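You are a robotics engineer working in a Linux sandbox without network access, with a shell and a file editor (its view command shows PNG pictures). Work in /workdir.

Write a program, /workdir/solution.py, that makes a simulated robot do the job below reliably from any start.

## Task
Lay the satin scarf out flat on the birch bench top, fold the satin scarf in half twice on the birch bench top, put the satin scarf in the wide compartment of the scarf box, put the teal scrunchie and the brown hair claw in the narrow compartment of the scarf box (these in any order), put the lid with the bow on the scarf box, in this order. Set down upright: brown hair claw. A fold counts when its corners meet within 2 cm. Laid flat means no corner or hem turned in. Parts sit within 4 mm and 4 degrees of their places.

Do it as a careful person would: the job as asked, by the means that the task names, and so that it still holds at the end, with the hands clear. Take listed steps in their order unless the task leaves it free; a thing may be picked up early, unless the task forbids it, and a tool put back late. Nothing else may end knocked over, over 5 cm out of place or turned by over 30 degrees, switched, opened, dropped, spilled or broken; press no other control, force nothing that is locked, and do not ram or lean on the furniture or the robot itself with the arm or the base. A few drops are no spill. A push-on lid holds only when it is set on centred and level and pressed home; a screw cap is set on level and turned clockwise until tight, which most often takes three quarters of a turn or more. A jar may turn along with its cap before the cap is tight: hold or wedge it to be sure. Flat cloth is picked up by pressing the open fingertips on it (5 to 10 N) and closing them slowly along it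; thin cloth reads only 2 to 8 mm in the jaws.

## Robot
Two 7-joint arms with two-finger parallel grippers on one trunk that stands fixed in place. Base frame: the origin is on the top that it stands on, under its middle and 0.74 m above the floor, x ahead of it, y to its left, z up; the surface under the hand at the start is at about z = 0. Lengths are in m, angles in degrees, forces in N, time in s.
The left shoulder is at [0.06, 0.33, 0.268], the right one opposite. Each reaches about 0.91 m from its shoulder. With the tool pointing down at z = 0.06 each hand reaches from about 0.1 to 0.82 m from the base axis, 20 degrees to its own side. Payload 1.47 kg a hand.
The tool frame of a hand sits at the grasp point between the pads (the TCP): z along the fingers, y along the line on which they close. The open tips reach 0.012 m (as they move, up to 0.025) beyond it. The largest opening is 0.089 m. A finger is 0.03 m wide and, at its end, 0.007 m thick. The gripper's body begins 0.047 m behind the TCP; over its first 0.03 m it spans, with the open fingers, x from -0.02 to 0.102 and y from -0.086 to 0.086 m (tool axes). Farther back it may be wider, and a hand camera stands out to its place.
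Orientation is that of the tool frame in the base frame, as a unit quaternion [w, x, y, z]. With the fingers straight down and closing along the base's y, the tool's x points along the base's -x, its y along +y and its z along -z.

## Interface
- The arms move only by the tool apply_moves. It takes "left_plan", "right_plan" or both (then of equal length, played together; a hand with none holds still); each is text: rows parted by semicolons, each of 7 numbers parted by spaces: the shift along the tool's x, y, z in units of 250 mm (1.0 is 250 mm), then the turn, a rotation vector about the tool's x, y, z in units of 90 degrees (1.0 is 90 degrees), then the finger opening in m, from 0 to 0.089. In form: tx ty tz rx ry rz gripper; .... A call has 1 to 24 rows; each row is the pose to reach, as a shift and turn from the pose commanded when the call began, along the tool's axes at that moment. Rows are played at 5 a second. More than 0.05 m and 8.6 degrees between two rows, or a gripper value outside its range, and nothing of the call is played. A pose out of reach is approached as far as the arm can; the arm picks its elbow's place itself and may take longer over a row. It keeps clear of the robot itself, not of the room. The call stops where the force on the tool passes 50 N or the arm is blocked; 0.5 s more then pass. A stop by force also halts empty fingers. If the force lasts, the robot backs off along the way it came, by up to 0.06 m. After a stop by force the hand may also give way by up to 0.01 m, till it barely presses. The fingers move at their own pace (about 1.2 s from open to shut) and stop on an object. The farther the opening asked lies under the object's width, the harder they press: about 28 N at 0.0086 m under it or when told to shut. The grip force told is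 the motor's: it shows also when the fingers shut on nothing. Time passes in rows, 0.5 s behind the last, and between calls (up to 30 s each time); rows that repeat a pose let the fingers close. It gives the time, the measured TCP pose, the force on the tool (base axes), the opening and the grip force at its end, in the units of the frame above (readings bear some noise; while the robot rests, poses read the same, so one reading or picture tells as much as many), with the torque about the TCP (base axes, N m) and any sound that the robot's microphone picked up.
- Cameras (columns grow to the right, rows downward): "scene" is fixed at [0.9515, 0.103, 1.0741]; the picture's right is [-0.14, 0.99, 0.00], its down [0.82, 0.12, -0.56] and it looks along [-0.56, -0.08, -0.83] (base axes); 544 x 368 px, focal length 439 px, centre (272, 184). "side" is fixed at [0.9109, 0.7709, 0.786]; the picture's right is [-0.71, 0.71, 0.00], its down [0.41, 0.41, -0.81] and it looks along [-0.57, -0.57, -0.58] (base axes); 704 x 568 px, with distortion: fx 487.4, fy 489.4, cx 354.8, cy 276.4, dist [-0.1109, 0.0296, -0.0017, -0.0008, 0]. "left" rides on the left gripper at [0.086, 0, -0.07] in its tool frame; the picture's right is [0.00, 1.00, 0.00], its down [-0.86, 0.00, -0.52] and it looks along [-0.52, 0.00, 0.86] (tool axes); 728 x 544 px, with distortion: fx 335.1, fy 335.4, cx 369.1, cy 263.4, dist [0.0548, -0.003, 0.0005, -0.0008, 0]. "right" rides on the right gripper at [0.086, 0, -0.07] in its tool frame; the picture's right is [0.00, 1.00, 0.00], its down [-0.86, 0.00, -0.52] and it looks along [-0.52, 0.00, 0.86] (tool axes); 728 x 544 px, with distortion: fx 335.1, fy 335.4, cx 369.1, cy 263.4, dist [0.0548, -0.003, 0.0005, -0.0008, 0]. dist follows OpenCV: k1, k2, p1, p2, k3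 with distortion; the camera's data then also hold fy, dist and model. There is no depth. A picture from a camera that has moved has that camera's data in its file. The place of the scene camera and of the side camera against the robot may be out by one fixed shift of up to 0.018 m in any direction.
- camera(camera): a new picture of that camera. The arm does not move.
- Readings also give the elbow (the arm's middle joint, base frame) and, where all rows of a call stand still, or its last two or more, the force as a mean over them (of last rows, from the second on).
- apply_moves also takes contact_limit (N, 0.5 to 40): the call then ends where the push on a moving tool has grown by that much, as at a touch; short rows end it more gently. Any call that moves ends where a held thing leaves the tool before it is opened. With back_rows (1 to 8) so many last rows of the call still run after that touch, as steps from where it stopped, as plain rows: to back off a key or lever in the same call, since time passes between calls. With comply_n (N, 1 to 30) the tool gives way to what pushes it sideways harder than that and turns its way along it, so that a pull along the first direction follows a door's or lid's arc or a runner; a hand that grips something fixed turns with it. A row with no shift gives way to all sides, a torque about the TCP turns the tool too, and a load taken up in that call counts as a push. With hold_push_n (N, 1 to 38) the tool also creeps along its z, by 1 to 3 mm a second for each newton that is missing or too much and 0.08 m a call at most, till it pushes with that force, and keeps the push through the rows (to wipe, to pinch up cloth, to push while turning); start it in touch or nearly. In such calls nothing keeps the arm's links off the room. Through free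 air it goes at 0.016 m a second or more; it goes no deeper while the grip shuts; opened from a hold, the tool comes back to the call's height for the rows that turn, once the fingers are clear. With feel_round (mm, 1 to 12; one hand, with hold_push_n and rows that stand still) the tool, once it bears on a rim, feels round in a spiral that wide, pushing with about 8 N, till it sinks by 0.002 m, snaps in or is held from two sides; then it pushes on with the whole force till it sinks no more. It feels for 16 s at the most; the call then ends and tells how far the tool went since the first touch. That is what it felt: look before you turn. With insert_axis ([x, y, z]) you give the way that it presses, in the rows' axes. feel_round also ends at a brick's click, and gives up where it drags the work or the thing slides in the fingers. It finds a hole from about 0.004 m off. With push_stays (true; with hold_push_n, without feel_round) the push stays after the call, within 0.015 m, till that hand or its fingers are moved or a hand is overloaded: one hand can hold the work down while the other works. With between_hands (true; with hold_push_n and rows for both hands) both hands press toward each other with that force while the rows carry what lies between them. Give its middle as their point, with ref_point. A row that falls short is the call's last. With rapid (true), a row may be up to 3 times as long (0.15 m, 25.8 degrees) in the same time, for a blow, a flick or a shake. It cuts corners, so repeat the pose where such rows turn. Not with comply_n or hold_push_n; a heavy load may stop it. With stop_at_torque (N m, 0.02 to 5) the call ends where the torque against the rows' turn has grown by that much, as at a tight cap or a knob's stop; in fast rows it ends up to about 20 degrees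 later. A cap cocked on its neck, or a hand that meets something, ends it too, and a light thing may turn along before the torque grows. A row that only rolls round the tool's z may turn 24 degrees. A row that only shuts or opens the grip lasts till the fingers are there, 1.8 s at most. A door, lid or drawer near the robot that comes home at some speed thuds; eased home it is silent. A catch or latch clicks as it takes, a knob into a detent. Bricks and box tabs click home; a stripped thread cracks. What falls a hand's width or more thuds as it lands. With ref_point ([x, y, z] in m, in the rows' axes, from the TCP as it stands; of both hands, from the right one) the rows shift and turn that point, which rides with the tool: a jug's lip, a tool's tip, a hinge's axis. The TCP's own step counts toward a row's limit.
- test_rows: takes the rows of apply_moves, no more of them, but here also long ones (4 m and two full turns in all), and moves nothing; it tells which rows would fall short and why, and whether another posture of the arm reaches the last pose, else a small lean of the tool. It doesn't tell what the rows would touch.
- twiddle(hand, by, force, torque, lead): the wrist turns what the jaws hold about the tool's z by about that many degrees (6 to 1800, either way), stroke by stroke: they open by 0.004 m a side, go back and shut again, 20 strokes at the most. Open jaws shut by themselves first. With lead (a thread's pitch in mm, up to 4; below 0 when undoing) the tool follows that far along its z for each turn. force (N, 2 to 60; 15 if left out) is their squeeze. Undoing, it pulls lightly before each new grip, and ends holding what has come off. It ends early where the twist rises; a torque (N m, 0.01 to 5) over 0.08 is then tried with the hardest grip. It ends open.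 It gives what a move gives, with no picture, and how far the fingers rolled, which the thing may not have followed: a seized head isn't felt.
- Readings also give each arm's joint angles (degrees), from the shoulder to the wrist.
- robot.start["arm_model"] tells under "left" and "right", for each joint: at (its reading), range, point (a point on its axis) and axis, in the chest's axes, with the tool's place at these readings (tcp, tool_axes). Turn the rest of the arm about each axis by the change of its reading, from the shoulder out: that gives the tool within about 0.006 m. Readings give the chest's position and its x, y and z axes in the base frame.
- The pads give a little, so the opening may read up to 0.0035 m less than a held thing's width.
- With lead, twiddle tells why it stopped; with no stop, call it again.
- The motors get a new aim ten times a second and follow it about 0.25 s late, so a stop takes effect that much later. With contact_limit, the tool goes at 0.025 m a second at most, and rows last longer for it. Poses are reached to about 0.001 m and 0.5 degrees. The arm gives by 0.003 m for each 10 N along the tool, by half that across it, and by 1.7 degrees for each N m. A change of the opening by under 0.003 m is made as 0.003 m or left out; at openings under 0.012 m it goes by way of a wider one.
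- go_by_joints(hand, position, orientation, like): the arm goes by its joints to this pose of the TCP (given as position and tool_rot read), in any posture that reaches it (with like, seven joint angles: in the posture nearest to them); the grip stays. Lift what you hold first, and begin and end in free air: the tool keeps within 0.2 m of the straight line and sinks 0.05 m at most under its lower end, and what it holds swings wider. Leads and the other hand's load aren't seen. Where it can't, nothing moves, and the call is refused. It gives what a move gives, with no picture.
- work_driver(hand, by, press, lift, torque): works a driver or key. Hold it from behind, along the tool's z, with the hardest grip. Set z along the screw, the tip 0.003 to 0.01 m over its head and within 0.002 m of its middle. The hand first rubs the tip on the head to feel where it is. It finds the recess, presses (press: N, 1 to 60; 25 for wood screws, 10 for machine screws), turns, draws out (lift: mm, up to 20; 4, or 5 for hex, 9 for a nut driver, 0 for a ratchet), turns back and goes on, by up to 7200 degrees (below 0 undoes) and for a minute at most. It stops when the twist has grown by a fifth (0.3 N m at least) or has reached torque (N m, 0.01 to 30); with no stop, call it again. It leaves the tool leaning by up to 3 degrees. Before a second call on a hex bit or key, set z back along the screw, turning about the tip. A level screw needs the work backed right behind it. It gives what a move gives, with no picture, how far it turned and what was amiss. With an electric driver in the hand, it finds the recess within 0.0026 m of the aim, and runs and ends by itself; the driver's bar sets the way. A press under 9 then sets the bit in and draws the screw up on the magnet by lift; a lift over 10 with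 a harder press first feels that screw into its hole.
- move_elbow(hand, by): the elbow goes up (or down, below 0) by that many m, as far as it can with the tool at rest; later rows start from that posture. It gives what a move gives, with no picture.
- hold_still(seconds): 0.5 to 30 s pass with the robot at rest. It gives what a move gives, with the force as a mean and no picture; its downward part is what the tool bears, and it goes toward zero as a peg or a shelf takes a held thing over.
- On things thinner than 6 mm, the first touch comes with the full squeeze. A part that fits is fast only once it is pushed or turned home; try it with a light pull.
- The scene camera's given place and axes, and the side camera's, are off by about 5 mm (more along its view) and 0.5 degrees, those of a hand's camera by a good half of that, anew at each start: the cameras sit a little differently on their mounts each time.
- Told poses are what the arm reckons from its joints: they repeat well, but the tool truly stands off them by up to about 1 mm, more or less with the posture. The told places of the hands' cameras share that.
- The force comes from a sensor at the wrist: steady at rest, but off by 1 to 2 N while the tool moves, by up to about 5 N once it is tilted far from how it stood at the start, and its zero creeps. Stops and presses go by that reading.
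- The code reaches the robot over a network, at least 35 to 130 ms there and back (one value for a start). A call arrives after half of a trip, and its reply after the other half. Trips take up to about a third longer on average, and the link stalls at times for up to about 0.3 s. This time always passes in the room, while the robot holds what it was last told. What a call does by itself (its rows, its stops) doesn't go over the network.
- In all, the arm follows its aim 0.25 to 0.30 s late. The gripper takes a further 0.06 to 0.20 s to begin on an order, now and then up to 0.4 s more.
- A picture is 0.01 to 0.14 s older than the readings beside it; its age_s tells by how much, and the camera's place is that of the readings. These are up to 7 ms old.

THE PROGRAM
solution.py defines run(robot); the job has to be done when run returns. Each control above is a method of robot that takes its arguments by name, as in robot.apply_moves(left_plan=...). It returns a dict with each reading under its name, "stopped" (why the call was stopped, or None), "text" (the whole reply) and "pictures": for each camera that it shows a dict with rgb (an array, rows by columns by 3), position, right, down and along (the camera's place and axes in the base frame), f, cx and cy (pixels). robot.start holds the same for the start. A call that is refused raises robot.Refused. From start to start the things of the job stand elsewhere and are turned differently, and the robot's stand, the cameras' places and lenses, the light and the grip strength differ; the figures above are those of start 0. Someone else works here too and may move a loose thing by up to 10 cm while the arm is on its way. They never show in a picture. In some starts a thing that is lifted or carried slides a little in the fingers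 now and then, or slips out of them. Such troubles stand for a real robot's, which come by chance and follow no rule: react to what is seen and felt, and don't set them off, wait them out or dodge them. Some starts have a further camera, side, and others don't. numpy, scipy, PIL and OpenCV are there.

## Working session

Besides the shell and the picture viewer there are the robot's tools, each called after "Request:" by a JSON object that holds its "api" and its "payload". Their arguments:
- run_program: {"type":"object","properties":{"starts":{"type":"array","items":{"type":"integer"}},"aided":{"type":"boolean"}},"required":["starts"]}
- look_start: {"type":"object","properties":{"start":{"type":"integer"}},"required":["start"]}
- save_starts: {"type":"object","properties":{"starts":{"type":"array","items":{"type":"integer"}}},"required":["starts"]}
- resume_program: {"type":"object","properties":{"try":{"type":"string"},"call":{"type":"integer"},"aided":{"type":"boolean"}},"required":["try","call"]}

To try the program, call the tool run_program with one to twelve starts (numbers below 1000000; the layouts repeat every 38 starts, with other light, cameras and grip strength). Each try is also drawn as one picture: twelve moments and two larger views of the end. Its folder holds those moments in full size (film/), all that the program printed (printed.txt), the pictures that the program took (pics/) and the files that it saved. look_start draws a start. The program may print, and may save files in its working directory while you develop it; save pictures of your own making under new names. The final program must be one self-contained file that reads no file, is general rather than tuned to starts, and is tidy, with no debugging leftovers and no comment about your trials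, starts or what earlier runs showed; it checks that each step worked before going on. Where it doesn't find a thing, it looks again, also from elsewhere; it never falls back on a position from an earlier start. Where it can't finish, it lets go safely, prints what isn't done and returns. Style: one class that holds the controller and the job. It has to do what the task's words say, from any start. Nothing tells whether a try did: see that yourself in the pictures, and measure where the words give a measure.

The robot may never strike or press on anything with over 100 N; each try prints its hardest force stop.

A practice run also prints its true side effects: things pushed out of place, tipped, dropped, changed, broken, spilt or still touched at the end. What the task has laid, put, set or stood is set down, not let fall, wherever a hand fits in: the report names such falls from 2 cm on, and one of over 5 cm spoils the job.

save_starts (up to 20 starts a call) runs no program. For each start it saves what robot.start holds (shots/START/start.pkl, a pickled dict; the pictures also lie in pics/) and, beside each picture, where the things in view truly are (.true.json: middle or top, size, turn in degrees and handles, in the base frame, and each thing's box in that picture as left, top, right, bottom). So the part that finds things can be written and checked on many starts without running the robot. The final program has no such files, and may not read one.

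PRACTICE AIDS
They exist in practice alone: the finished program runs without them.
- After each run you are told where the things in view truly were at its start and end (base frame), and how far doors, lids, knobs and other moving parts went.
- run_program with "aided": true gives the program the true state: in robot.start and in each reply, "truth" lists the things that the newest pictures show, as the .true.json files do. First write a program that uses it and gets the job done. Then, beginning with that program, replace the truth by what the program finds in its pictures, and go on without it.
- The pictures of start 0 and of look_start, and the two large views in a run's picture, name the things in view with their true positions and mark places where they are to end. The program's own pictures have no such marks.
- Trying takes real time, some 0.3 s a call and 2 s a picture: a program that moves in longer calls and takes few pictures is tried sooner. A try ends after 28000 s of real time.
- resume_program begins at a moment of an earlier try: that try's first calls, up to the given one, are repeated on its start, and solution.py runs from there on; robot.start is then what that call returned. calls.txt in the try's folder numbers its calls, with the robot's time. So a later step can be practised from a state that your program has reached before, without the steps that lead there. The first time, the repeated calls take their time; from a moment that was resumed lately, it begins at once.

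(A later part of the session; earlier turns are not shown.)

```bash
cd /workdir/dev; cat src/g_fold.py src/h_job.py
```

```text
    # ---- Folding. Both hands plough up one edge at its ends and bring it over to the opposite edge.

    def fold_paths(self, near, far, layers):
        """The strain and the paths, by hand, that bring two corners onto two others and pay the hem out."""
        ahead, depth, plans = unit(np.sum(far - near, axis=0)), FOLD_DEPTH[layers], []
        low = 0.003 + 0.002 * layers
        for hands in (HANDS, HANDS[::-1]):
            choices = {}
            for hand, corner, goal, other in zip(hands, near, far, near[::-1]):
                span = goal - corner - (2 * depth - 0.002) * ahead
                arc = [pose(share * span, rise * length(span), 0, share**2 * 10 * ahead) for share, rise in FOLD_ARC]
                arc = np.array(arc + [pose(span, low, 0, 10 * ahead), pose(span + (depth + 0.014) * ahead, low, 0)])
                grips = self.pinch_poses(corner + depth * ahead + FOLD_INSET * unit(other - corner), ahead, 0.15)
                choices[hand] = [(cost, grip + arc) for cost, grip in grips]
            plans.append(self.easiest(choices))
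        return min(plans, key=lambda plan: plan[0])

    def plan_fold(self, corners, layers):
        """The cost of the best fold with what follows it, its paths, and the corners that move and that stay."""
        plans = []
        for ring in (np.roll(corners, -edge, axis=0) for edge in range(4)):
            near, far = ring[:2], ring[:1:-1]
            crease = (near + far) / 2
            if length(far - near).min() > 0.75 * SCARF:
                cost, paths = self.fold_paths(near, far, layers)
                cost += 400 * over(0.012, self.room(ring).min())
                if layers == 1:
                    cost += self.plan_fold(np.vstack([crease, ring[2:]]), 2)[0]
                else:
                    cost += self.plan_boxing(crease.mean(axis=0), unit(np.sum(far - near, axis=0)))[0] / 2
                plans.append((cost, paths, near, far))
        return min(plans, key=lambda plan: plan[0])

    def hem_offset(self, picture, place, outward, z=0.002):
        """The shift outward from a place to where the cloth truly ends."""
        steps = np.arange(-0.022, 0.03, 0.0005)
        places = place + np.linspace(-0.007, 0.007, 7)[:, None, None] * leftward(outward) + steps[:, None] * outward
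        teal = self.sampled(picture, self.teal(picture), places, z)[0] > 0.5
        return outward * np.median([steps[line].max() for line in teal if line[:5].any() and not line[-1]] or 0)

    def corner_offsets(self, hands, corners, outward):
        """How far the two corners of an edge lie from where they were thought to be, as the hands over them see it."""
        offsets = []
        for hand, corner, sideways in zip(hands, corners, unit(corners - corners[::-1])):
            picture = self.picture(hand)
            offset = self.hem_offset(picture, corner - FOLD_INSET * sideways, outward)
            offsets.append(offset + self.hem_offset(picture, corner + offset - 0.017 * outward, sideways))
        return np.array(offsets)

    def plough(self, poses, inward, depth, layers):
        """Pinch up all layers of an edge, with the outer finger starting on the bare bench."""
        leaning = {hand: poses[hand] + pose((0, 0), 0, 0, -PLOUGH_LEAN[layers] * inward) for hand in poses}
        return self.pinch(leaning, depth + 0.011, sweep=inward, push=PLOUGH_PUSH) == list(poses)

    def fold_over(self, corners, layers):
        """One go at a fold. The hems are measured anew before the pinch and again before the edge is set down."""
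        _, paths, near, far = self.plan_fold(corners, layers)
        ahead = unit(np.sum(far - near, axis=0))
        self.travel({hand: shifted(path[0], z=CLEAR_HEIGHT) for hand, path in paths.items()}, BITE)
        at_start = self.corner_offsets(paths, near, -ahead)
        if length(at_start).max() > 0.02:
            return
        paths = {hand: shifted(path, offset) for (hand, path), offset in zip(paths.items(), at_start)}
        going = (self.plough({hand: path[0] for hand, path in paths.items()}, ahead, FOLD_DEPTH[layers], layers)
                 and self.move({hand: path[1:-2] for hand, path in paths.items()}, step=0.025))
        if not going or len(self.holding(HANDS)) < 2:
            done = length(paths["left"][:, :3] - self.aim["left"][:3]).argmin()
            self.move({hand: shifted(path[done::-1], -0.003 * ahead, 0.005) for hand, path in paths.items()}, step=0.025)
            self.pay_out({hand: shifted(self.aim[hand], -FOLD_DEPTH[layers] * ahead) for hand in paths})
            return
        change = self.corner_offsets(paths, far, ahead) - at_start
        change = np.outer(change @ ahead, ahead) + change.mean(axis=0) @ leftward(ahead) * leftward(ahead)
        paths = {hand: shifted(path, offset) for (hand, path), offset in zip(paths.items(), change)}
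        self.move({hand: path[-2] for hand, path in paths.items()}, step=0.012)
        self.pay_out({hand: path[-1] for hand, path in paths.items()})
        self.fold_ways.append(heading(ahead))

    def pay_out(self, ends):
        """Open the jaws a little and draw them on, so that the gathered edge runs out flat."""
        self.set_jaws(ends, 0.013)
        self.move(ends, step=0.008)
        self.move({hand: shifted(self.aim[hand], z=0.04) for hand in ends})

    def fold(self, outline, layers):
        """Fold the scarf in half; gives its new outline."""
        for _ in range(3):
            self.fold_over(self.corners_of(outline), layers)
            outline = self.look_at_scarf()[0]
            if self.is_folded(outline, layers):
                return outline
            if not (self.lies_flat(outline) if layers == 1 else self.is_folded(outline, 1)):
                break
        raise Unfinished("the corners of a fold do not meet")

    def is_folded(self, outline, times):
        """Whether the outline is the oblong of a scarf folded so many times."""
        corners = self.corners_of(outline)
        excess = np.sort(length(corners - np.roll(corners, 1, axis=0))) - SCARF / np.array([2, 2, times, times])
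        share = self.area(outline) * 2**times / SCARF**2
        return abs(share - 1) < 0.03 + 0.03 * times and -0.022 < excess.min() < excess.max() < 0.014

    # ---- The folded scarf goes into the box, hanging from the middle of its last crease.

    def plan_boxing(self, crease, inward):
        hang, lays = SCARF / 2 - CREASE_DEPTH + 0.008, []
        for ahead in way(self.places["box"][3] + np.arange(0, 360, 90)):
            turn = wrap(heading(-ahead) - heading(inward))
            end = self.in_box(WIDE_MIDDLE) + (hang - SCARF / 4 + 0.003) * ahead
            lays.append((0.003 * abs(turn), Lay(end, ahead, turn, hang, 0.23, FLOOR + 0.003, 10)))
        return self.plan_carry({"left": (crease + CREASE_DEPTH * inward, inward)}, lays)

    def lift_into_box(self, outline):
        corners = self.corners_of(outline)
        sides = np.roll(corners, -1, axis=0) - corners
        edge = np.argmax(leftward(sides) @ way(self.fold_ways[-1]))
        crease, inward = corners[edge] + sides[edge] / 2, leftward(unit(sides[edge]))
        _, poses, lay = self.plan_boxing(crease, inward)
        (hand, grip), = poses.items()
        self.travel({hand: shifted(grip, z=CLEAR_HEIGHT)}, BITE)
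        poses = {hand: shifted(grip, self.hem_offset(self.picture(hand), crease, -inward, 0.008))}
        if self.plough(poses, inward, CREASE_DEPTH, 4):
            self.carry(poses, lay, opening=0.016)

    def box_scarf(self):
        outline = self.fold(self.fold(self.lay_flat(), 1), 2)
        for _ in range(3):
            self.lift_into_box(outline)
            outline = self.look_at_scarf()[0]
            if not self.is_folded(outline, 2):
                break
            if outside(outline, self.in_box(WIDE_MIDDLE), self.places["box"][3], (0.21, 0.21)).max() < 0.008:
                return
        raise Unfinished("the scarf does not lie folded in the wide compartment")

    # ---- Carrying the claw, the scrunchie and the lid

    def plan_bring(self, name, goal, height, hands=HANDS):
        """The strain, hand and path that grip a thing, carry it with its foot at a height and set it down at a pose."""
        thing, choices = self.places[name], []
        start = pose(*self.placed(thing, [0, 0, GRIP_HEIGHT[name]]), thing[3], thing[4:])
        for start[3] in range(0, 180, 30) if name == "scrunchie" else [thing[3]]:
            path = np.zeros((7, 6))
            path[1:, :2] = np.linspace(start[:2], goal[:2], 5)[[0, 1, 2, 3, 4, 4]]
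            path[2:5, 0] = np.maximum(path[2:5, 0], 0.34)
            path[1:, 2] = GRIP_HEIGHT[name] + np.r_[[height] * 5, goal[2]]
            path[1:, 3] = start[3] + wrap(goal[3] - start[3], 180) * np.array([0, 0, 0.5, 1, 1, 1])
            path[0], path[1, 4:] = start, start[4:]
            for lean in range(-30, 31, 10):
                leaning = np.c_[np.zeros((7, 4)), lean * way(path[:, 3])]
                choices.append((0.1 * abs(lean), shifted(path + leaning, z=TIP_HALF_WIDTH * np.sin(np.radians(abs(lean))))))
        strain, paths = min((self.easiest({hand: choices}) for hand in hands), key=lambda plan: plan[0])
        return strain, *next(iter(paths.items()))

    def bring(self, name, goal, height):
        """Take a located thing and carry it till it is over a pose. Gives the hand and its pose for setting it down."""
        seen = self.places[name]
        strain, hand, path = self.plan_bring(name, goal, height)
        if strain > 3 * MAX_STRAIN:
            raise Unfinished(f"the {name} is out of reach")
        self.travel({hand: shifted(path[0], z=0.07)}, JAWS_FOR[name])
        now = self.spot(name, self.picture(hand))
        if now is None or length(now[:2] - seen[:2]) > 0.01:
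            raise Unfinished(f"the {name} has moved")
        self.move({hand: shifted(path[0], z=0.032)})
        if not self.move({hand: path[0]}, step=0.005, contact_limit=8) and self.aim[hand][2] > path[0, 2] + 0.006:
            raise Unfinished(f"the fingers do not get down beside the {name}")
        self.set_jaws([hand], 0.0)
        carried = self.grips(hand, name) and self.move({hand: path[1:-1]})
        if not (carried and self.grips(hand, name)):
            if self.grips(hand, name):
                self.move({hand: path[1]})
                self.set_down(hand, name, path[0])
            raise Unfinished(f"the {name} did not come along")
        return hand, path[-1]

    def grips(self, hand, name):
        return 0.0009 < self.gap(hand) < 0.03 if name == "scrunchie" else 0.01 < self.gap(hand) < 0.035

    def set_down(self, hand, name, end):
        self.move({hand: shifted(end, z=min(0.015, self.aim[hand][2] - end[2]))})
        self.move({hand: shifted(end, z=-0.001)}, step=0.004, contact_limit=4)
        self.set_jaws([hand], JAWS_FOR[name] - 0.01)
        self.move({hand: shifted(self.aim[hand], z=0.05)})

    def put_in_narrow(self, name, side):
        """Put the claw or the scrunchie in one half of the narrow compartment, unless it is there."""
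        def there():
            return outside(self.locate(name)[:2], self.in_box(NARROW_MIDDLE), self.places["box"][3], (0.04, 0.18)) < 0

        self.locate("box")
        if not there():
            goal = pose(self.in_box(NARROW_MIDDLE, 0.046 * side), FLOOR + 0.001, self.places["box"][3])
            hand, end = self.bring(name, goal, SIZE["box"][2] + 0.012)
            self.set_down(hand, name, end)
            if not there():
                raise Unfinished(f"the {name} is not in the narrow compartment")

    # ---- The lid

    def choose_work_area(self):
        """The square of free bench, the lid aside, that suits both arms best."""
        middles = np.mgrid[0.3:0.48:0.01, -0.26:0.16:0.01].reshape(2, -1).T
        best = (np.inf,)
        for turn in range(-45, 45, 15):
            room = self.room(oblong(middles, turn, (SCARF, SCARF)), ["box"]).min(axis=1)
            cost = (4000 * over(0.055, room) ** 2 + 0.02 * abs(turn)
                    + 300 * (middles[:, 0] - 0.41) ** 2 + 100 * (middles[:, 1] + 0.03) ** 2)
            if cost.min() < best[0]:
                best = (cost.min(), middles[cost.argmin()], turn)
        _, self.work_place, self.work_turn = best

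    def move_lid(self, suits, height):
        """Set the lid down at the nearest free place that suits."""
        middles, choices = MAP[::4, ::4].reshape(-1, 2), []
        to_bases = np.min([length(middles - base[:2]) for base in self.shoulder.values()], axis=0)
        for turn in range(0, 180, 45):
            feet = oblong(middles, turn, SIZE["lid"][:2])
            room = self.room(feet, ["box"]).min(axis=1)
            cost = length(middles - self.places["lid"][:2]) + 10 * over(0.05, room) + 3 * over(0.42, to_bases)
            free = (room > 0.02) & (to_bases > 0.3) & suits(feet)
            choices += [(cost[i], pose(middles[i], 0, turn)) for i in np.flatnonzero(free)]
        for _, goal in sorted(choices, key=lambda choice: choice[0])[:400]:
            if self.plan_bring("lid", goal, height)[0] < MAX_STRAIN:
                hand, end = self.bring("lid", goal, height)
                self.set_down(hand, "lid", end)
                self.places["lid"] = goal
                return
        raise Unfinished("there is no free place for the lid")

    def make_room(self):
        def clear(feet, margin=0.06):
            return outside(feet, self.work_place, self.work_turn, (SCARF, SCARF)).min(axis=-1) > margin

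        def lid_clear():
            lid = self.locate("lid")
            return clear(oblong(lid[:2], lid[3], SIZE["lid"][:2]), 0.04) and lid[2] < 0.006

        self.choose_work_area()
        if not lid_clear():
            self.move_lid(clear, 0.08)
            if not lid_clear():
                raise Unfinished("the lid is in the way")

    def seat_lid(self, hand, end):
        """Hook one corner of the lid over the box and draw it in, which squares the box with it; then lower the rest."""
        box = self.places["box"]
        meant = pose(box[:2], SIZE["box"][2] - SKIRT + self.aim[hand][2] - end[2], box[3] + 90)
        held = self.exact_pose("lid", self.picture(hand), meant)
        if held is not None:
            end = end + meant - held
        axes = way(box[3] + np.array([0, 90]))
        axes *= np.where(axes @ self.front_edge[0] < 0, -1, 1)[:, None]
        corner, tilt = axes.sum(axis=0), np.degrees(0.013 / SIZE["box"][:2]) @ axes
        self.move({hand: end + pose(0.003 * corner, SKIRT + 0.02, 0, tilt)})
        steps = ((0.003, SKIRT + 0.003, 1), (-0.005, SKIRT + 0.003, 1), (-0.0035, SKIRT + 0.003, 1), (-0.0035, 0.004, 0))
        self.move({hand: [end + pose(out * corner, z, 0, share * tilt) for out, z, share in steps]}, step=0.003, contact_limit=7)
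        self.set_down(hand, "lid", shifted(end, -0.0035 * corner, -0.002))
        self.places["lid"] = pose(box[:2], SIZE["box"][2] - SKIRT, box[3] + 90)

    def lid_is_on(self):
        lid, box = self.locate("lid"), self.places["box"]
        return length(lid[:2] - box[:2]) < 0.025 and abs(lid[2] + SKIRT - SIZE["box"][2]) < 0.004 and length(lid[4:]) < 1.2

    def put_lid_on(self):
        def lid_off_box():
            lid, box = self.places["lid"], self.places["box"]
            return outside(oblong(lid[:2], lid[3], SIZE["lid"][:2]), box[:2], box[3], SIZE["box"][:2]).min() > 0

        def seat():
            return pose(self.places["box"][:2], SIZE["box"][2] - SKIRT, self.places["box"][3] + 90)

        if self.lid_is_on():
            return
        height = SIZE["box"][2] + 0.02
        if not lid_off_box() or self.plan_bring("lid", seat(), height)[0] > MAX_STRAIN / 2:
            self.move_lid(lambda feet: length(feet.mean(axis=1) - self.work_place) < 0.05, height)
        self.locate("box")
        self.locate("lid")
        self.seat_lid(*self.bring("lid", seat(), height))
        if not self.lid_is_on():
            raise Unfinished("the lid does not sit on the box")

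    # ---- The job

    def release(self):
        """Set down whatever is held right where it is, open the hands and draw them back."""
        for hand in HANDS:
            if self.opening[hand] == 0 and self.gap(hand) > 0.0009:
                self.move({hand: shifted(self.aim[hand], z=0.01 - self.aim[hand][2])}, step=0.005, contact_limit=4)
        self.set_jaws(HANDS, 0.05)
        self.travel({})

    def attempt(self, step, *arguments):
        """Do a step; gives what went wrong, or None."""
        try:
            step(*arguments)
        except (Unfinished, self.robot.Refused) as trouble:
            return str(trouble)
        return None

    def steps(self):
        return [("find the things", 2, self.survey),
                ("make room on the bench", 5, self.make_room),
                ("lay out, fold and box the scarf", 5, self.box_scarf),
                ("put the hair claw in the box", 6, self.put_in_narrow, "claw", 1),
                ("put the scrunchie in the box", 6, self.put_in_narrow, "scrunchie", -1),
                ("put the lid on", 7, self.put_lid_on)]

    def run(self):
        steps = self.steps()
        for number, (_, tries, *step) in enumerate(steps):
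            for failures in range(tries):
                self.unrest = min(failures, 3)
                trouble = self.attempt(*step)
                if trouble is None:
                    break
                self.attempt(self.release)
            else:
                print(f"Not done ({trouble}):", "; ".join(later[0] for later in steps[number:]))
                return
        self.attempt(self.travel, {})
        print("Done: the folded scarf, the scrunchie and the hair claw are in the box, and the lid is on.")


def run(robot):
    ScarfJob(robot).run()
```

```bash
cd /workdir/dev; cat src/e_scarf.py src/f_cloth.py
```

```text
    # ---- The scarf as it lies

    def scarf_in(self, picture, z=0.001):
        """The outline of the largest teal patch, anticlockwise in steps of 2 mm, and whether all of it is in view."""
        mask = np.uint8(self.teal(picture))
        if "scrunchie" in self.places:
            ring = self.places["scrunchie"][:2] + 0.034 * way(np.arange(0, 360, 20))
            pixels = np.vstack([self.to_pixels(picture, ring, z) for z in (0.005, 0.022)])
            cv2.fillConvexPoly(mask, cv2.convexHull(np.int32(np.clip(pixels, -999, 9999))), 0)
        patches = [(self.on_level(picture, blob, z), blob) for blob in self.blobs(mask)]
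        patches = [patch for patch in patches if self.behind_edge(patch[0].mean(axis=0)) > 0]
        outline, blob = max(patches, key=lambda patch: self.area(patch[0]), default=(None, None))
        if outline is None or self.area(outline) < 0.008:
            return None, False
        if cv2.contourArea(outline.astype(np.float32), oriented=True) < 0:
            outline = outline[::-1]
        outline = ndimage.gaussian_filter1d(outline, 1.0, axis=0, mode="wrap")
        outline = np.vstack([outline, outline[0]])
        run = np.r_[0, np.cumsum(length(np.diff(outline, axis=0)))]
        outline = np.column_stack([np.interp(np.arange(0, run[-1], 0.002), run, axis) for axis in outline.T])
        return outline, self.in_clear_view(picture, blob).all()

    def look_at_scarf(self):
        for _ in range(4):
            picture = self.look_down(self.scarf_place, 0.59)
            outline, whole = self.scarf_in(picture)
            if outline is None:
                self.travel({})
                picture = self.picture("scene")
                outline = self.scarf_in(picture)[0]
            if outline is not None:
                self.scarf_place = np.array(cv2.minEnclosingCircle(outline.astype(np.float32))[0])
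            if whole:
                break
        if outline is None:
            raise Unfinished("the scarf is nowhere to be seen")
        self.spot("box", picture)
        return outline, picture

    def tips_of(self, outline, picture):
        """The outline's points as (doubt, index, place, way inward); a bare corner of one layer has little doubt."""
        def angles(span):
            ahead, behind = np.roll(outline, -span, axis=0) - outline, np.roll(outline, span, axis=0) - outline
            return np.degrees(np.arctan2(cross(ahead, behind), dot(ahead, behind))) % 360

        close, middle, wide = angles(4), angles(9), angles(20)
        shade = np.log(self.channels(picture, 0.8)[1] + 10)
        creases = np.hypot(*np.gradient(shade))
        tips = []
        for index in np.flatnonzero((close == ndimage.minimum_filter1d(close, 11, mode="wrap")) & (middle < 150)):
            around = np.roll(outline, -index, axis=0) - outline[index]
            ahead, behind = unit(around[15]), unit(around[-15])
            inward = way(heading(ahead) + (heading(behind) - heading(ahead)) % 360 / 2)
            crooked = np.abs(cross(ahead, around[:22])).max() + np.abs(cross(behind, around[-21:])).max()
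            fan = outline[index] + np.arange(0.012, 0.05, 0.002)[:, None, None] * way(
                heading(inward) + np.linspace(-0.3, 0.3, 15) * min(wide[index], 120))
            x, y = self.to_pixels(picture, fan.reshape(-1, 2)).T
            creased = np.percentile(ndimage.map_coordinates(creases, [y, x], order=1), 97)
            doubt = (over(abs(middle[index] - 92), 6) / 20 + over(abs(wide[index] - 88), 8) / 25
                     + over(close[index], 108) / 15 + over(crooked, 0.005) / 0.01 + over(creased, 0.04) / 0.06)
            tips.append((doubt, index, outline[index] - 0.002 * inward, inward))
        return sorted(tips, key=lambda tip: tip[0])

    @staticmethod
    def corners_of(outline):
        """The four corners of a roughly oblong outline, anticlockwise."""
        turn = cv2.minAreaRect(outline.astype(np.float32))[2]
        return np.array([outline[np.argmax(outline @ out)] + 0.002 * out for out in way(turn + np.arange(45, 360, 90))])

    def lies_flat(self, outline):
        corners = self.corners_of(outline)
        sides = length(corners - np.roll(corners, 1, axis=0))
        diagonals = length(corners[:2] - corners[2:])
        return (self.area(outline) > 0.962 * SCARF**2 and sides.min() > SCARF - 0.019
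                and diagonals.min() > SCARF * 2**0.5 - 0.026)

    # ---- Handling cloth. A grip is a place and the way along the jaws that points into the cloth.

    @staticmethod
    def pinch_poses(place, inward, lean_cost=0.06):
        """Poses, with their costs, that pinch at a place; the hand may lean about the line of its jaws."""
        ridge = leftward(inward)
        return [(lean_cost * abs(lean), pose(place - np.sign(lean) * 0.6 * TIP_HALF_WIDTH * ridge,
                                             TIP_HALF_WIDTH * np.sin(np.radians(abs(lean))), heading(ridge), lean * ridge))
                for lean in (0, 9, -9, 18, -18)]

    def press_down(self, poses, push):
        """Set the fingertips on a surface with a given force."""
        self.move({hand: shifted(poses[hand], z=0.015) for hand in poses})
        unloaded = {hand: self.force(hand)[2] for hand in poses}
        self.move({hand: shifted(poses[hand], z=-GIVE * push) for hand in poses}, step=0.005, contact_limit=push + 4)
        for _ in range(3):
            deeper = {hand: min(GIVE * (push + unloaded[hand] - self.force(hand)[2]),
                                self.aim[hand][2] - poses[hand][2] + GIVE * push + 0.003) for hand in poses}
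            if max(map(abs, deeper.values())) < 2 * GIVE:
                break
            self.move({hand: shifted(self.aim[hand], z=-deeper[hand]) for hand in poses})

    def pinch(self, poses, bite, tries=1, sweep=np.zeros(2), push=PINCH_PUSH):
        """Pinch up cloth at the given poses; gives the hands that hold some.

        With a sweep, one finger stays put and pins the cloth while the other goes that way and ploughs it up.
        """
        starts = {hand: shifted(poses[hand], -sweep * bite / 2) for hand in poses}
        self.travel({hand: shifted(starts[hand], z=CLEAR_HEIGHT) for hand in poses}, bite)
        empty = list(poses)
        for attempt in range(tries):
            if attempt:
                bite += 0.016
                self.set_jaws(empty, bite)
            self.press_down({hand: shifted(starts[hand], z=tip_reach(bite) - tip_reach(0)) for hand in empty}, push)
            self.slide_jaws(empty, np.r_[np.arange(bite - 0.004, 0.01, -0.004), 0, 0], sweep)
            jammed = [hand for hand in empty if self.gap(hand) > 0.006]
            if jammed:
                self.slide_jaws(jammed, np.array([0.02, 0.02, 0, 0, 0]), twist=4)
            self.move({hand: shifted(self.aim[hand], z=0.014) for hand in empty}, step=0.007)
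            empty = [hand for hand in poses if not self.holding([hand])]
            if not empty:
                break
        return self.holding(poses)

    def slide_jaws(self, hands, openings, sweep=np.zeros(2), twist=0.6):
        """Take the jaws through openings while their tips stay on the surface, working them to and fro a little."""
        first = self.opening[hands[0]]
        rises = tip_reach(np.maximum(openings, 0.018)) - tip_reach(max(first, 0.018)) - 0.0003
        steps = np.array([pose(sweep * (first - opening) / 2, rise, twist * (-1) ** row * (row < len(openings) - 2))
                          for row, (opening, rise) in enumerate(zip(openings, rises))])
        if not self.play({hand: self.aim[hand] + steps for hand in hands}, {hand: openings for hand in hands}):
            self.set_jaws(hands, openings[-1])

    def holding(self, hands):
        return [hand for hand in hands if 0.0009 < self.gap(hand) < 0.02]

    def let_go(self, outward, opening):
        """Open the jaws low over the cloth, giving the bite back outward, and rise."""
        steps = ((0.15, 0), (0.35, 0), (0.5, 0), (0.6, 0.005), (0.6, 0.02), (0.6, 0.05), (0.6, CLEAR_HEIGHT))
        rows = {hand: [shifted(self.aim[hand], share * out * opening, z) for share, z in steps]
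                for hand, out in outward.items()}
        if not self.play(rows, {hand: opening for hand in outward}):
            self.set_jaws(outward, opening)

    def carry_path(self, hand, grip, middle, lay, stretch=1.0):
        """From a grip, up till the cloth hangs free, round to the start of the lay, and down so that it trails out."""
        hanging = np.r_[1 + 0.015 / lay.hang, 0.9, 0.72, 0.5, 0.025 / lay.hang, 0]
        behind = lay.hang * hanging + lay.drag * hanging**3
        lifted = np.linspace(middle, self.scarf_place, 3)
        middles = np.vstack([lifted[1:], np.linspace(lifted[-1], lay.end - behind[0] * lay.ahead, 5)[1:],
                             lay.end - behind[:, None] * lay.ahead])
        heights = np.r_[lay.top / 2, [lay.top] * 5, np.maximum(lay.hang * hanging, 0.007) + lay.floor]
        turns = lay.turn * np.r_[0, np.linspace(0, 1, 5), [1] * 6]
        aside = stretch * length(grip[:2] - middle)
        outward = way(heading(grip[:2] - middle) + turns)
        places = middles + aside * outward
        leans = self.easy_lean(hand, places, heights) + outward * (aside > 0.02) * 380 * over(0.09, aside)
        leans[-2:] += lay.lean * lay.ahead
        return np.vstack([grip, shifted(grip, z=CLEAR_HEIGHT), np.c_[places, heights, grip[3] + turns, leans]])

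    def plan_carry(self, grips, lays):
        """The cost, the grip poses by hand and the lay that are easiest, from a list of (cost, lay)."""
        middle = np.mean([grip[0] for grip in grips.values()], axis=0)
        best = (np.inf, None, None)
        for cost, lay in sorted(lays, key=lambda entry: entry[0]):
            if cost < best[0]:
                strain, paths = self.easiest({hand: [(extra, self.carry_path(hand, grip, middle, lay))
                                                     for extra, grip in self.pinch_poses(*grips[hand])] for hand in grips})
                if cost + strain < best[0]:
                    best = (cost + strain, {hand: path[0] for hand, path in paths.items()}, lay)
        return best

    def carry(self, poses, lay, stretch=0.98, taut=False, opening=BITE):
        """Carry the pinched cloth, lay it down and let go. False if a hand lost it or fell short on the way."""
        middle = np.mean([grip[:2] for grip in poses.values()], axis=0)

        def follow(first, last, **options):
            paths = {hand: self.carry_path(hand, poses[hand], middle, lay, stretch)[first:last] for hand in poses}
            return self.holding(poses) == list(poses) and self.move(paths, **options)

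        going = True
        if taut:
            going = follow(2, 4, step=0.04, rest=2)
            if going:
                stretch = self.pull_taut() / length(poses["left"][:2] - poses["right"][:2])
        if going and follow(4 if taut else 2, 8, step=0.04) and follow(8, None) and self.holding(poses) == list(poses):
            self.let_go({hand: self.along_jaws(hand, lay.ahead) for hand in poses}, opening)
            self.scarf_place = lay.end - lay.ahead * (lay.hang / 2 - 0.015)
            self.fold_ways = [angle + lay.turn for angle in self.fold_ways]
            return True
        self.put_cloth_down()
        return False

    def pull_taut(self):
        """Part the hands till the hem between them is straight; gives a width at which it is just slack."""
        def between():
            return self.aim["left"][:2] - self.aim["right"][:2]

        def tension():
            return (self.force("right") - self.force("left"))[:2] @ unit(between()) / 2

        for _ in range(2):
            room = SCARF - 0.06 - length(between())
            if tension() > 0.8 or room < 0.003 or len(self.holding(HANDS)) < 2:
                break
            self.move({hand: shifted(self.aim[hand], SIDE[hand] * unit(between()) * room / 2) for hand in HANDS},
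                      step=0.003, contact_limit=1.5)
        return length(between()) - (0.004 + 0.0008 * tension()) * (tension() > 0.8)

    def diagonal_lays(self, inward):
        """The lays that trail the scarf from one corner across the work area."""
        lays = []
        for ahead in way(self.work_turn + np.arange(45, 360, 90)):
            turn = wrap(heading(-ahead) - heading(inward))
            lay = Lay(self.work_place + 0.2 * ahead, ahead, np.clip(turn, -90, 90), 0.36, 0.46)
            lays.append((0.004 * abs(turn), lay))
        return lays

    def put_cloth_down(self):
        """Lay down whatever cloth is still held, in the work area if the arms get there."""
        hands = self.holding(HANDS)
        if len(hands) == 1 and self.aim[hands[0]][2] > 0.03:
            hand, other = hands[0], OTHER[hands[0]]
            away = unit(self.aim[other][:2] - self.aim[hand][:2])
            self.move({other: shifted(self.aim[other], 0.05 * away)}, openings={other: OPEN})
            self.play({other: self.route(other, self.rest_pose(other))}, rapid=True)
            self.scarf_place = self.aim[hand][:2]
            paths = [self.carry_path(hand, self.aim[hand], self.scarf_place, lay._replace(turn=0))[4:]
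                     for _, lay in self.diagonal_lays(away)]
            self.move({hand: min(paths, key=lambda path: self.strain({hand: path}))})
        if hands and self.aim[hands[0]][2] > 0.03:
            shift = self.work_place - np.mean([self.aim[hand][:2] for hand in hands], axis=0)
            self.move({hand: shifted(self.aim[hand], shift, 0.02 - self.aim[hand][2]) for hand in hands})
        self.set_jaws(HANDS, 0.05)
        self.scarf_place = self.work_place

    # ---- Laying the scarf flat

    @staticmethod
    def pairs_of(tips, outline):
        """Pairs of tips, in anticlockwise order, with the doubt that they are the two ends of one hem."""
        pairs = []
        for one, other in itertools.permutations(tips, 2):
            apart = length(one[2] - other[2])
            arc = np.roll(outline, -one[1], axis=0)[:(other[1] - one[1]) % len(outline)]
            if 0.13 < apart < SCARF + 0.02 and len(arc) < len(outline) / 2:
                bulge = over(cross(arc - one[2], unit(other[2] - one[2])), 0.008).mean()
                doubts = np.minimum(sorted([one[0], other[0]]), 2.5)
                pairs.append((doubts @ (1, 0.6) + 9 * over(SCARF - 0.015, apart) + bulge / 0.02, one, other))
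        return sorted(pairs, key=lambda pair: pair[0])

    def room_to_pinch(self, place, inward):
        return self.room(place + np.c_[[0.015, 0.06]] * inward).min() > 0.013

    def plan_spread(self, tips):
        """Plan to hang the scarf from one tip, or two in anticlockwise order, and lay it out with the same face up."""
        grips = [(place + GRIP_DEPTH * inward, inward) for _, _, place, inward in tips]
        if len(tips) == 1:
            lays = self.diagonal_lays(grips[0][1])
        else:
            lays = []
            for ahead in way(self.work_turn + np.arange(0, 360, 90)):
                turn = wrap(heading(-ahead) - heading(leftward(grips[1][0] - grips[0][0])))
                lays.append((0.003 * abs(turn), Lay(self.work_place + 0.148 * ahead, ahead, turn, 0.325, 0.42)))
        return min((self.plan_carry(dict(zip(hands, grips)), lays) for hands in (HANDS, HANDS[::-1])),
                   key=lambda plan: plan[0])

    def spread_once(self, outline, picture, unrest):
        tips = [tip for tip in self.tips_of(outline, picture) if self.room_to_pinch(tip[2], tip[3])][:9]
        choices = self.pairs_of(tips, outline)[:7] + [(6 + tip[0], tip) for tip in tips[:4]]
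        choices = [(doubt + unrest * self.chance.random(), chosen) for doubt, *chosen in choices]
        best = (np.inf,)
        for doubt, chosen in sorted(choices, key=lambda choice: choice[0]):
            if doubt < best[0]:
                strain, poses, lay = self.plan_spread(chosen)
                if strain < MAX_STRAIN and doubt + strain / 4 < best[0]:
                    best = (doubt + strain / 4, chosen, poses, lay)
        if len(best) > 1:
            self.spread(*best[1:])
        return len(best) > 1

    def spread(self, tips, poses, lay):
        slack = len(tips) == 2 and length(tips[0][2] - tips[1][2]) < SCARF - 0.015
        if self.pinch(poses, BITE + 0.006 * slack, 2) == list(poses):
            self.carry(poses, lay, taut=slack)
        else:
            self.set_jaws(poses, BITE)

    def shake_out(self, outline):
        """Hang the scarf from a light pinch of its top layer, so that folds fall open, and trail it over the work area."""
        middle, plans = outline.mean(axis=0), []
        loose_side, self.fold_ways = way(self.fold_ways).sum(axis=0), []
        for place in self.chance.choice(outline, 30):
            inward = unit(middle - place)
            grip = (place + 0.045 * inward, inward)
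            if abs(self.room(grip[0][None])[0]) > 0.03 and self.behind_edge(grip[0]) > 0.04:
                for hand in HANDS:
                    strain, poses, lay = self.plan_carry({hand: grip}, self.diagonal_lays(inward))
                    if strain < 2 * MAX_STRAIN:
                        plans.append((strain + self.chance.random() - 60 * (place - middle) @ loose_side, poses, lay))
        if not plans:
            raise Unfinished("the scarf is out of reach")
        _, poses, lay = min(plans, key=lambda plan: plan[0])
        if self.pinch(poses, 0.03, 2, push=5):
            self.carry(poses, lay)

    def lay_flat(self):
        widest, fruitless = 0, 0
        for attempt in itertools.count():
            outline, picture = self.look_at_scarf()
            if self.lies_flat(outline) and self.plan_fold(self.corners_of(outline), 1)[0] < 3 * MAX_STRAIN:
                return outline
            if attempt == 12:
                raise Unfinished("the scarf does not lie flat")
            area = self.area(outline)
            fruitless = fruitless + 1 if area < min(1.05 * widest, 0.65 * SCARF**2) else 0
            widest = max(widest, area)
            if self.fold_ways or fruitless == 2 or not self.spread_once(outline, picture, min(0.4 * over(attempt, 2), 1.5)):
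                self.shake_out(outline)
                widest = 0
```

```bash
cd /workdir/dev; cat src/c_see.py src/d_things.py
```

```text
    # ---- Seeing

    def picture(self, camera):
        return dict(self.robot.camera(camera=camera)["pictures"][camera], camera=camera,
                    gap=self.state.get(camera + "_finger_gap"))

    def lens(self, picture):
        """The camera's place and axes, corrected for how it sits on its mount, and its matrix and distortion."""
        mount = self.mount[picture["camera"]]
        axes = np.column_stack([picture["right"], picture["down"], picture["along"]])
        matrix = np.array([[picture["f"], 0, picture["cx"]], [0, picture.get("fy", picture["f"]), picture["cy"]],
                           [0, 0, 1]])
        return (picture["position"] + axes @ mount[:3], axes @ cv2.Rodrigues(mount[3:])[0], matrix,
                np.array(picture.get("dist", np.zeros(5)), float))

    def rays(self, picture, pixels):
        """The directions of pixels in the camera's axes."""
        flat = cv2.undistortPoints(np.array(pixels, float).reshape(-1, 1, 2), *self.lens(picture)[2:])[:, 0]
        return np.c_[flat, np.ones(len(flat))]

    def on_level(self, picture, pixels, z=0.0):
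        place, axes = self.lens(picture)[:2]
        rays = self.rays(picture, pixels) @ axes.T
        return place[:2] + rays[:, :2] * (z - place[2]) / np.minimum(rays[:, 2:], -0.02)

    def to_pixels(self, picture, places, z=0.0):
        place, axes, matrix, (k1, k2, p1, p2, k3) = self.lens(picture)
        seen = (np.asarray(places) - place[:2]) @ axes[:2] + np.multiply.outer(z - place[2], axes[2])
        x, y = np.moveaxis(seen[..., :2] / np.maximum(seen[..., 2:], 1e-3), -1, 0)
        square = np.minimum(x * x + y * y, 3)
        gain = 1 + square * (k1 + square * (k2 + square * k3)) + np.clip(2 * p1 * y + 2 * p2 * x, -0.1, 0.1)
        return np.stack([x * gain + p2 * square, y * gain + p1 * square], axis=-1) * matrix.diagonal()[:2] + matrix[:2, 2]

    @staticmethod
    def in_clear_view(picture, pixels):
        """Which pixels lie inside the picture and, for a hand's camera, off its fingers."""
        rows, columns = picture["rgb"].shape[:2]
        x, y, gap = pixels[..., 0], pixels[..., 1], picture["gap"]
        inside = (x > 1) & (x < columns - 2) & (y > 1) & (y < rows - 2)
        if gap is None:
            return inside
        aside, below = np.abs(x - picture["cx"]) / picture["f"], (y - picture["cy"]) / picture["f"]
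        fingers = (below > 0.08 + 0.68 * gap) & (aside > 3.4 * gap) & (aside < 4.8 * gap + 1.1 * below)
        return inside & (below < 0.72) & ~fingers

    def sampled(self, picture, image, places, z=0.0):
        """An image's values at a table of places, and which of these are in view."""
        pixels = self.to_pixels(picture, places, z).astype(np.float32)
        seen = self.in_clear_view(picture, pixels)
        return cv2.remap(image.astype(np.float32), pixels, None, cv2.INTER_LINEAR) * seen, seen

    @staticmethod
    def channels(picture, blur=0.7):
        return cv2.GaussianBlur(picture["rgb"].astype(np.float32), (0, 0), blur).transpose(2, 0, 1)

    def teal(self, picture):
        red, green, blue = self.channels(picture)
        return (np.minimum(green, blue) - red > 0.2 * (green + 15)) & (blue < 1.5 * green)

    def maroon(self, picture):
        red, green, blue = self.channels(picture) + 8
        return (red > 1.2 * green) & (blue > 1.05 * green)

    def brown(self, picture):
        red, green, blue = self.channels(picture) + 8
        mask = ndimage.binary_opening((red > 1.24 * green) & (blue < 0.8 * green) & (red > 2 * blue))
        glint = 2 * int(0.005 * picture["f"] / picture["position"][2]) + 3
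        return cv2.morphologyEx(np.uint8(mask), cv2.MORPH_CLOSE, cv2.getStructuringElement(cv2.MORPH_ELLIPSE, (glint, glint)))

    def wood(self, picture):
        red, green, blue = self.channels(picture, 1.2) + 8
        return (red > 0.95 * green) & (red < 1.45 * green) & (blue < 0.905 * green) & (red > 1.12 * blue) & (green > 45)

    @staticmethod
    def blobs(mask):
        found = cv2.findContours(mask.astype(np.uint8), cv2.RETR_EXTERNAL, cv2.CHAIN_APPROX_NONE)[0]
        return [contour[:, 0] for contour in found if len(contour) > 8]

    @staticmethod
    def area(outline):
        return cv2.contourArea(outline.astype(np.float32))

    def view_pose(self, hand, place, distance, yaws=range(-180, 180, 15)):
        """The easiest pose, and its strain, that shows a place from above in the part of the picture free of fingers."""
        yaws, tilts = np.array(list(itertools.product(yaws, (0, 10, -10, 20, -20))), float).T
        leans = tilts[:, None] * way(self.bearing(hand, place)) + heading(SIGHT[::-2]) * way(yaws)
        poses = np.c_[np.zeros((len(yaws), 3)), yaws, leans]
        poses[:, :3] = np.r_[place, 0] - self.rotation(poses).apply(CAMERA + distance * SIGHT)
        poses[:, 3] = self.bearing(hand, poses) + wrap(yaws - self.bearing(hand, poses))
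        shape = self.arm_shape(hand, poses)
        strain = (shape[2] + self.crowding(shape, self.resting_shape(OTHER[hand])) + 0.1 * np.abs(tilts)
                  + 0.002 * np.abs(poses[:, 3] - self.aim[hand][3]) + self.unrest * self.chance.random(len(poses)))
        return strain.min(), poses[strain.argmin()]

    def look_down(self, place, distance, hands=HANDS):
        views = {hand: self.view_pose(hand, place, distance) for hand in hands}
        hand = min(views, key=lambda name: views[name][0])
        self.travel({hand: views[hand][1]})
        return self.picture(hand)

    # ---- The box and its lid. A thing's pose is like a hand's, with the middle of its foot for a place.

    def placed(self, thing, points):
        """Points given in a thing's own axes, as level places and heights."""
        points = thing[:3] + np.multiply(points, [1, -1, -1]) @ self.rotation(thing).as_matrix().T
        return points[..., :2], points[..., 2]

    def rough_pose(self, name, picture, foot):
        """Where the pattern of maroon that the box or the lid makes fits a picture best."""
        maroon, seen = self.sampled(picture, self.maroon(picture), MAP, foot + 0.02)
        evidence = 2 * (cv2.dilate(maroon, np.ones((3, 3))) if name == "box" else maroon) - seen
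        around = np.moveaxis(np.mgrid[-42:43, -42:43], 0, -1) * CELL
        best = (-np.inf,)
        for yaw in range(0, 180, 3):
            beyond = outside(around, 0, yaw, SIZE[name][:2])
            if name == "box":
                parts = [(2, np.abs(beyond + 0.002) < 0.004), (-1.5, beyond < -0.035)]
            else:
                ribbons = (np.abs(around @ way([yaw, yaw + 90]).T).min(axis=-1) < RIBBON / 2) & (beyond < 0)
                parts = [(2, (beyond < 0) & ~ribbons), (-1, ribbons)]
            parts.append((-0.5, np.abs(beyond - 0.017) < 0.008))
            fit = cv2.filter2D(evidence, -1, sum(weight * part / part.sum() for weight, part in parts))
            if fit.max() > best[0]:
                best = (fit.max(), pose(MAP.reshape(-1, 2)[fit.argmax()], foot, yaw))
        return best[1]

    def maroon_edges(self, name, thing, picture):
        """Points where the thing's maroon ends as the camera sees it, and the ways out of it, in its own axes."""
        size, top, lines = SIZE[name][:2], SIZE[name][2] - BEVEL, []
        eye = self.rotation(thing).inv().apply(picture["position"] - thing[:3])[:2] * [1, -1]
        for out in way(np.arange(0, 360, 90)):
            half = np.abs(out) @ size / 2
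            steps = np.linspace(-0.44, 0.44, 36) * (np.abs(leftward(out)) @ size)
            within = eye @ out < half
            outer = (half, top if within else 3 * BEVEL, out, steps)
            if name == "box":
                inner = (half - WALL, FLOOR if within else top, -out, steps)
            else:
                inner = (RIBBON / 2, top, -out, steps[np.abs(steps) > 0.05])
            for offset, z, outward, along in (inner, outer):
                lines += [np.r_[offset * out + step * leftward(out), z, outward, 0] for step in along]
        return np.hsplit(np.array(lines), 2)

    def edge_marks(self, name, thing, picture, reach):
        """Find those edges within reach of where they should be: their points, pixels and normals in the picture."""
        def pixels_of(own):
            return self.to_pixels(picture, *self.placed(thing, own))

        points, outward = self.maroon_edges(name, thing, picture)
        red, green, blue = self.channels(picture, 0.9)
        steps = np.linspace(-reach, reach, 41)
        shade, seen = self.sampled(picture, 2 * green - red - blue,
                                   *self.placed(thing, points[:, None] + steps[:, None] * outward[:, None]))
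        slope = ndimage.gaussian_filter1d(shade, 1.5, axis=1, order=1) * ndimage.minimum_filter1d(seen, 9, axis=1)
        weight = over(slope, 0.6 * slope.max(axis=1, keepdims=True)) + 1e-9
        found = points + (weight @ steps / weight.sum(axis=1))[:, None] * outward
        pixels = pixels_of(found)
        normals = leftward(unit(pixels_of(found + 0.002 * np.cross([0, 0, 1], outward)) - pixels))
        beside = (pixels[:, None] + np.c_[[-4, -2, -1, 4]] * normals[:, None]).astype(np.float32)
        maroon = cv2.remap(self.maroon(picture).astype(np.float32), beside, None, cv2.INTER_LINEAR) > 0.5
        good = seen[:, 15:26].all(axis=1) & maroon[:, :3].any(axis=1) & ~maroon[:, 3]
        return points[good], pixels[good], normals[good]

    def misfit(self, thing, picture, marks):
        points, pixels, normals = marks
        return dot(self.to_pixels(picture, *self.placed(thing, points)) - pixels, normals)

    def exact_pose(self, name, picture, thing):
        """Fit the box or the lid to its edges, from a pose near the true one. None if they do not fit."""
        freedom = np.array([0.02, 0.02, 0.01, 10, 3, 3] if name == "lid" else [0.02, 0.02, 0.001, 10, 0, 0])
        for reach in (0.016, 0.009, 0.005, 0.005):
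            marks = self.edge_marks(name, thing, picture, reach)
            fit = least_squares(lambda change: np.r_[self.misfit(thing + freedom * change, picture, marks), change],
                                np.zeros(6), loss="soft_l1", f_scale=0.4)
            thing = thing + freedom * fit.x
        fitting = np.abs(fit.fun[:-6]) < max(1.2, 0.0008 * picture["f"] / length(picture["position"] - thing[:3]))
        points, _, normals = (part[fitting] for part in marks)
        inner = outside(points[:, :2], 0, 0, SIZE[name][:2]) < -0.002
        enough = fitting.sum() > max(65, 0.65 * len(fitting)) and inner.sum() > 25
        return thing if enough and np.linalg.eigvalsh(normals.T @ normals)[0] > 15 else None

    def calibrate(self, hand, name, pictures):
        """Work out how a hand's camera sits on its mount, from its views of one thing from several sides."""
        def misfits(change):
            self.mount[hand] = change[:6] * [0.003, 0.003, 0.005, 0.005, 0.005, 0.005]
            self.places[name] = first + pose(0.02 * change[6:8], -first[2], 5 * change[8])
            return np.concatenate([change] + [self.misfit(self.places[name], *view) for view in zip(pictures, marks)])

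        first, change = self.places[name], np.zeros(9)
        for reach in (0.014, 0.007, 0.005):
            marks = [self.edge_marks(name, self.places[name], picture, reach) for picture in pictures]
            change = least_squares(misfits, change, loss="soft_l1", f_scale=0.6).x
            misfits(change)

    def face_narrow_end(self, pictures):
        """Turn the box's pose toward the end where the pale divider hides a strip of the walls."""
        def maroon_at(end):
            points = np.array([[[end * DIVIDER, side * (SIZE["box"][1] / 2 - WALL - 0.002), z]
                                for z in np.linspace(0.018, 0.03, 5)] for side in (-1, 1)])
            return sum(self.sampled(picture, self.maroon(picture), *self.placed(self.places["box"], points))[0].sum()
                       for picture in pictures)

        self.places["box"][3] += 180 * (maroon_at(1) > maroon_at(-1))

    def in_box(self, along, across=0.0):
        return self.placed(self.places["box"], [along, across, 0])[0]

    # ---- Finding things

    def small_thing(self, name, picture):
        """The pose of the patch that has the colour and the size of the claw or the scrunchie, or None."""
        mask, size = (self.brown(picture), (0.029, 0.045)) if name == "claw" else (self.teal(picture), (0.053, 0.056))
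        best = (0.55, None)
        for blob in self.blobs(mask):
            outline = self.on_level(picture, blob, 0.018).astype(np.float32)
            middle, sides, turn = cv2.minAreaRect(outline)
            doubt = np.abs(np.sort(sides) / size - 1).max() + 2 * over(0.4, self.area(outline) / np.prod(size))
            if doubt < best[0] and self.behind_edge(middle) > 0 and self.in_clear_view(picture, blob).all():
                best = (doubt, pose(middle, FLOOR, turn + 90 * (sides[1] > sides[0])))
        return best[1]

    def spot(self, name, picture):
        """A thing's pose in a picture, or None; it is noted as the thing's place."""
        last = self.places.get(name)
        if name in SIZE:
            found = None if last is None else self.exact_pose(name, picture, last)
            for foot in (0, 0.02, 0.04) if name == "lid" else (0,):
                if found is None:
                    found = self.exact_pose(name, picture, self.rough_pose(name, picture, foot))
        else:
            found = self.small_thing(name, picture)
        if found is not None:
            if last is not None:
                found[3] = last[3] + wrap(found[3] - last[3], 180)
            self.places[name] = found
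        return found

    def look_round(self):
        """Pictures of the whole bench, each time from somewhat other places."""
        for hand, place in (("left", (0.44, 0.5)), ("left", (0.44, 0.2)), ("right", (0.38, -0.05)), ("right", (0.42, -0.42))):
            yield self.look_down(place + self.chance.uniform(-0.03, 0.03, 2), 0.52, [hand])

    def locate(self, name):
        """Look at a thing from right above it; where it is gone, look for it all over the bench."""
        for _ in range(5):
            last = self.places.pop(name, None) if name not in SIZE else self.places.get(name)
            found = None
            if last is not None:
                found = self.spot(name, self.look_down(last[:2], 0.33 if name in SIZE else 0.22))
            if found is None:
                any(self.spot(name, picture) is not None for picture in self.look_round())
            elif length(found[:2] - last[:2]) < 0.03:
                return found
        raise Unfinished(f"the {name} is nowhere to be seen")

    # ---- The bench

    def behind_edge(self, places):
        """How far places lie behind the bench's front edge."""
        outward, offset = self.front_edge
        return offset - np.asarray(places) @ outward

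    def wood_map(self, pictures):
        """The cells of the map that look like the bench top in any picture, and those that any picture shows."""
        woods, seens = zip(*[self.sampled(picture, self.wood(picture), MAP) for picture in pictures])
        return ndimage.binary_opening(np.max(woods, axis=0) > 0.5), np.any(seens, axis=0)

    def find_front_edge(self, pictures):
        """The line ahead of the robot along which most wood ends."""
        wood, seen = self.wood_map(pictures)
        fall = -np.stack(np.gradient(ndimage.gaussian_filter(1.0 * wood, 1)), axis=-1)
        border = (length(fall) > 0.1) & ndimage.binary_erosion(seen, iterations=4)
        best = (-np.inf,)
        for outward in way(np.arange(-70, 70.1, 0.5)):
            votes, offsets = np.histogram(MAP[border] @ outward, np.arange(0.3, 0.9, CELL), weights=fall[border] @ outward)
            votes = ndimage.gaussian_filter1d(votes, 1)
            if votes.max() > best[0]:
                best = (votes.max(), outward, offsets[votes.argmax()] + CELL / 2)
        self.front_edge = best[1:]

    def map_bench(self, pictures):
        """Map how far each cell is from the bench's edges and from the things that are to stay where they are."""
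        self.find_front_edge(pictures)
        free = self.wood_map(pictures)[0].astype(np.uint8)
        for name, size in SIZE.items():
            free[outside(MAP, self.places[name][:2], self.places[name][3], size[:2]) < 0.005] = 1
        for outline, _ in map(self.scarf_in, pictures):
            if outline is not None:
                cv2.fillPoly(free, [np.int32((outline - MAP[0, 0])[:, ::-1] / CELL)], 1)
        taken = ndimage.binary_opening(free == 0, iterations=3, border_value=1) | (self.behind_edge(MAP) < 0)
        for name in set(self.places) - set(SIZE):
            taken |= length(MAP - self.places[name][:2]) < 0.045
        self.clearance = CELL * (ndimage.distance_transform_edt(~taken) - ndimage.distance_transform_edt(taken))

    def room(self, places, names=("box", "lid")):
        """How far places are from all that is mapped and from the named things."""
        cells = np.moveaxis((places - MAP[0, 0]) / CELL, -1, 0)
        return np.min([ndimage.map_coordinates(self.clearance, cells, order=1, cval=-1)]
                      + [outside(places, self.places[name][:2], self.places[name][3], SIZE[name][:2]) for name in names],
                      axis=0)

    def survey(self):
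        self.find_front_edge([self.picture("scene")])
        pictures = list(self.look_round())
        for name, picture in itertools.product(("box", "lid", "claw", "scrunchie"), pictures[1::2] + pictures[::2]):
            if name not in self.places:
                self.spot(name, picture)
        for hand in HANDS:
            for name in set(SIZE) - set(self.places):
                self.locate(name)
            name = min(SIZE, key=lambda thing: length(self.places[thing][:2] - self.shoulder[hand][:2] - (0.4, 0)))
            views = [(self.spot(name, picture), picture) for picture in pictures if picture["camera"] == hand]
            for side in (-1, 1):
                place = np.maximum(self.places[name][:2], (0.26, -np.inf))
                yaws = self.bearing(hand, place) + side * np.arange(45, 91, 15)
                self.travel({hand: self.view_pose(hand, place, 0.29, yaws)[1]})
                pictures.append(self.picture(hand))
                views.append((self.spot(name, pictures[-1]), pictures[-1]))
            self.calibrate(hand, name, [picture for found, picture in views
                                        if found is not None and length((found - self.places[name])[:2]) < 0.022])
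        self.face_narrow_end(pictures)
        self.map_bench(pictures)
```

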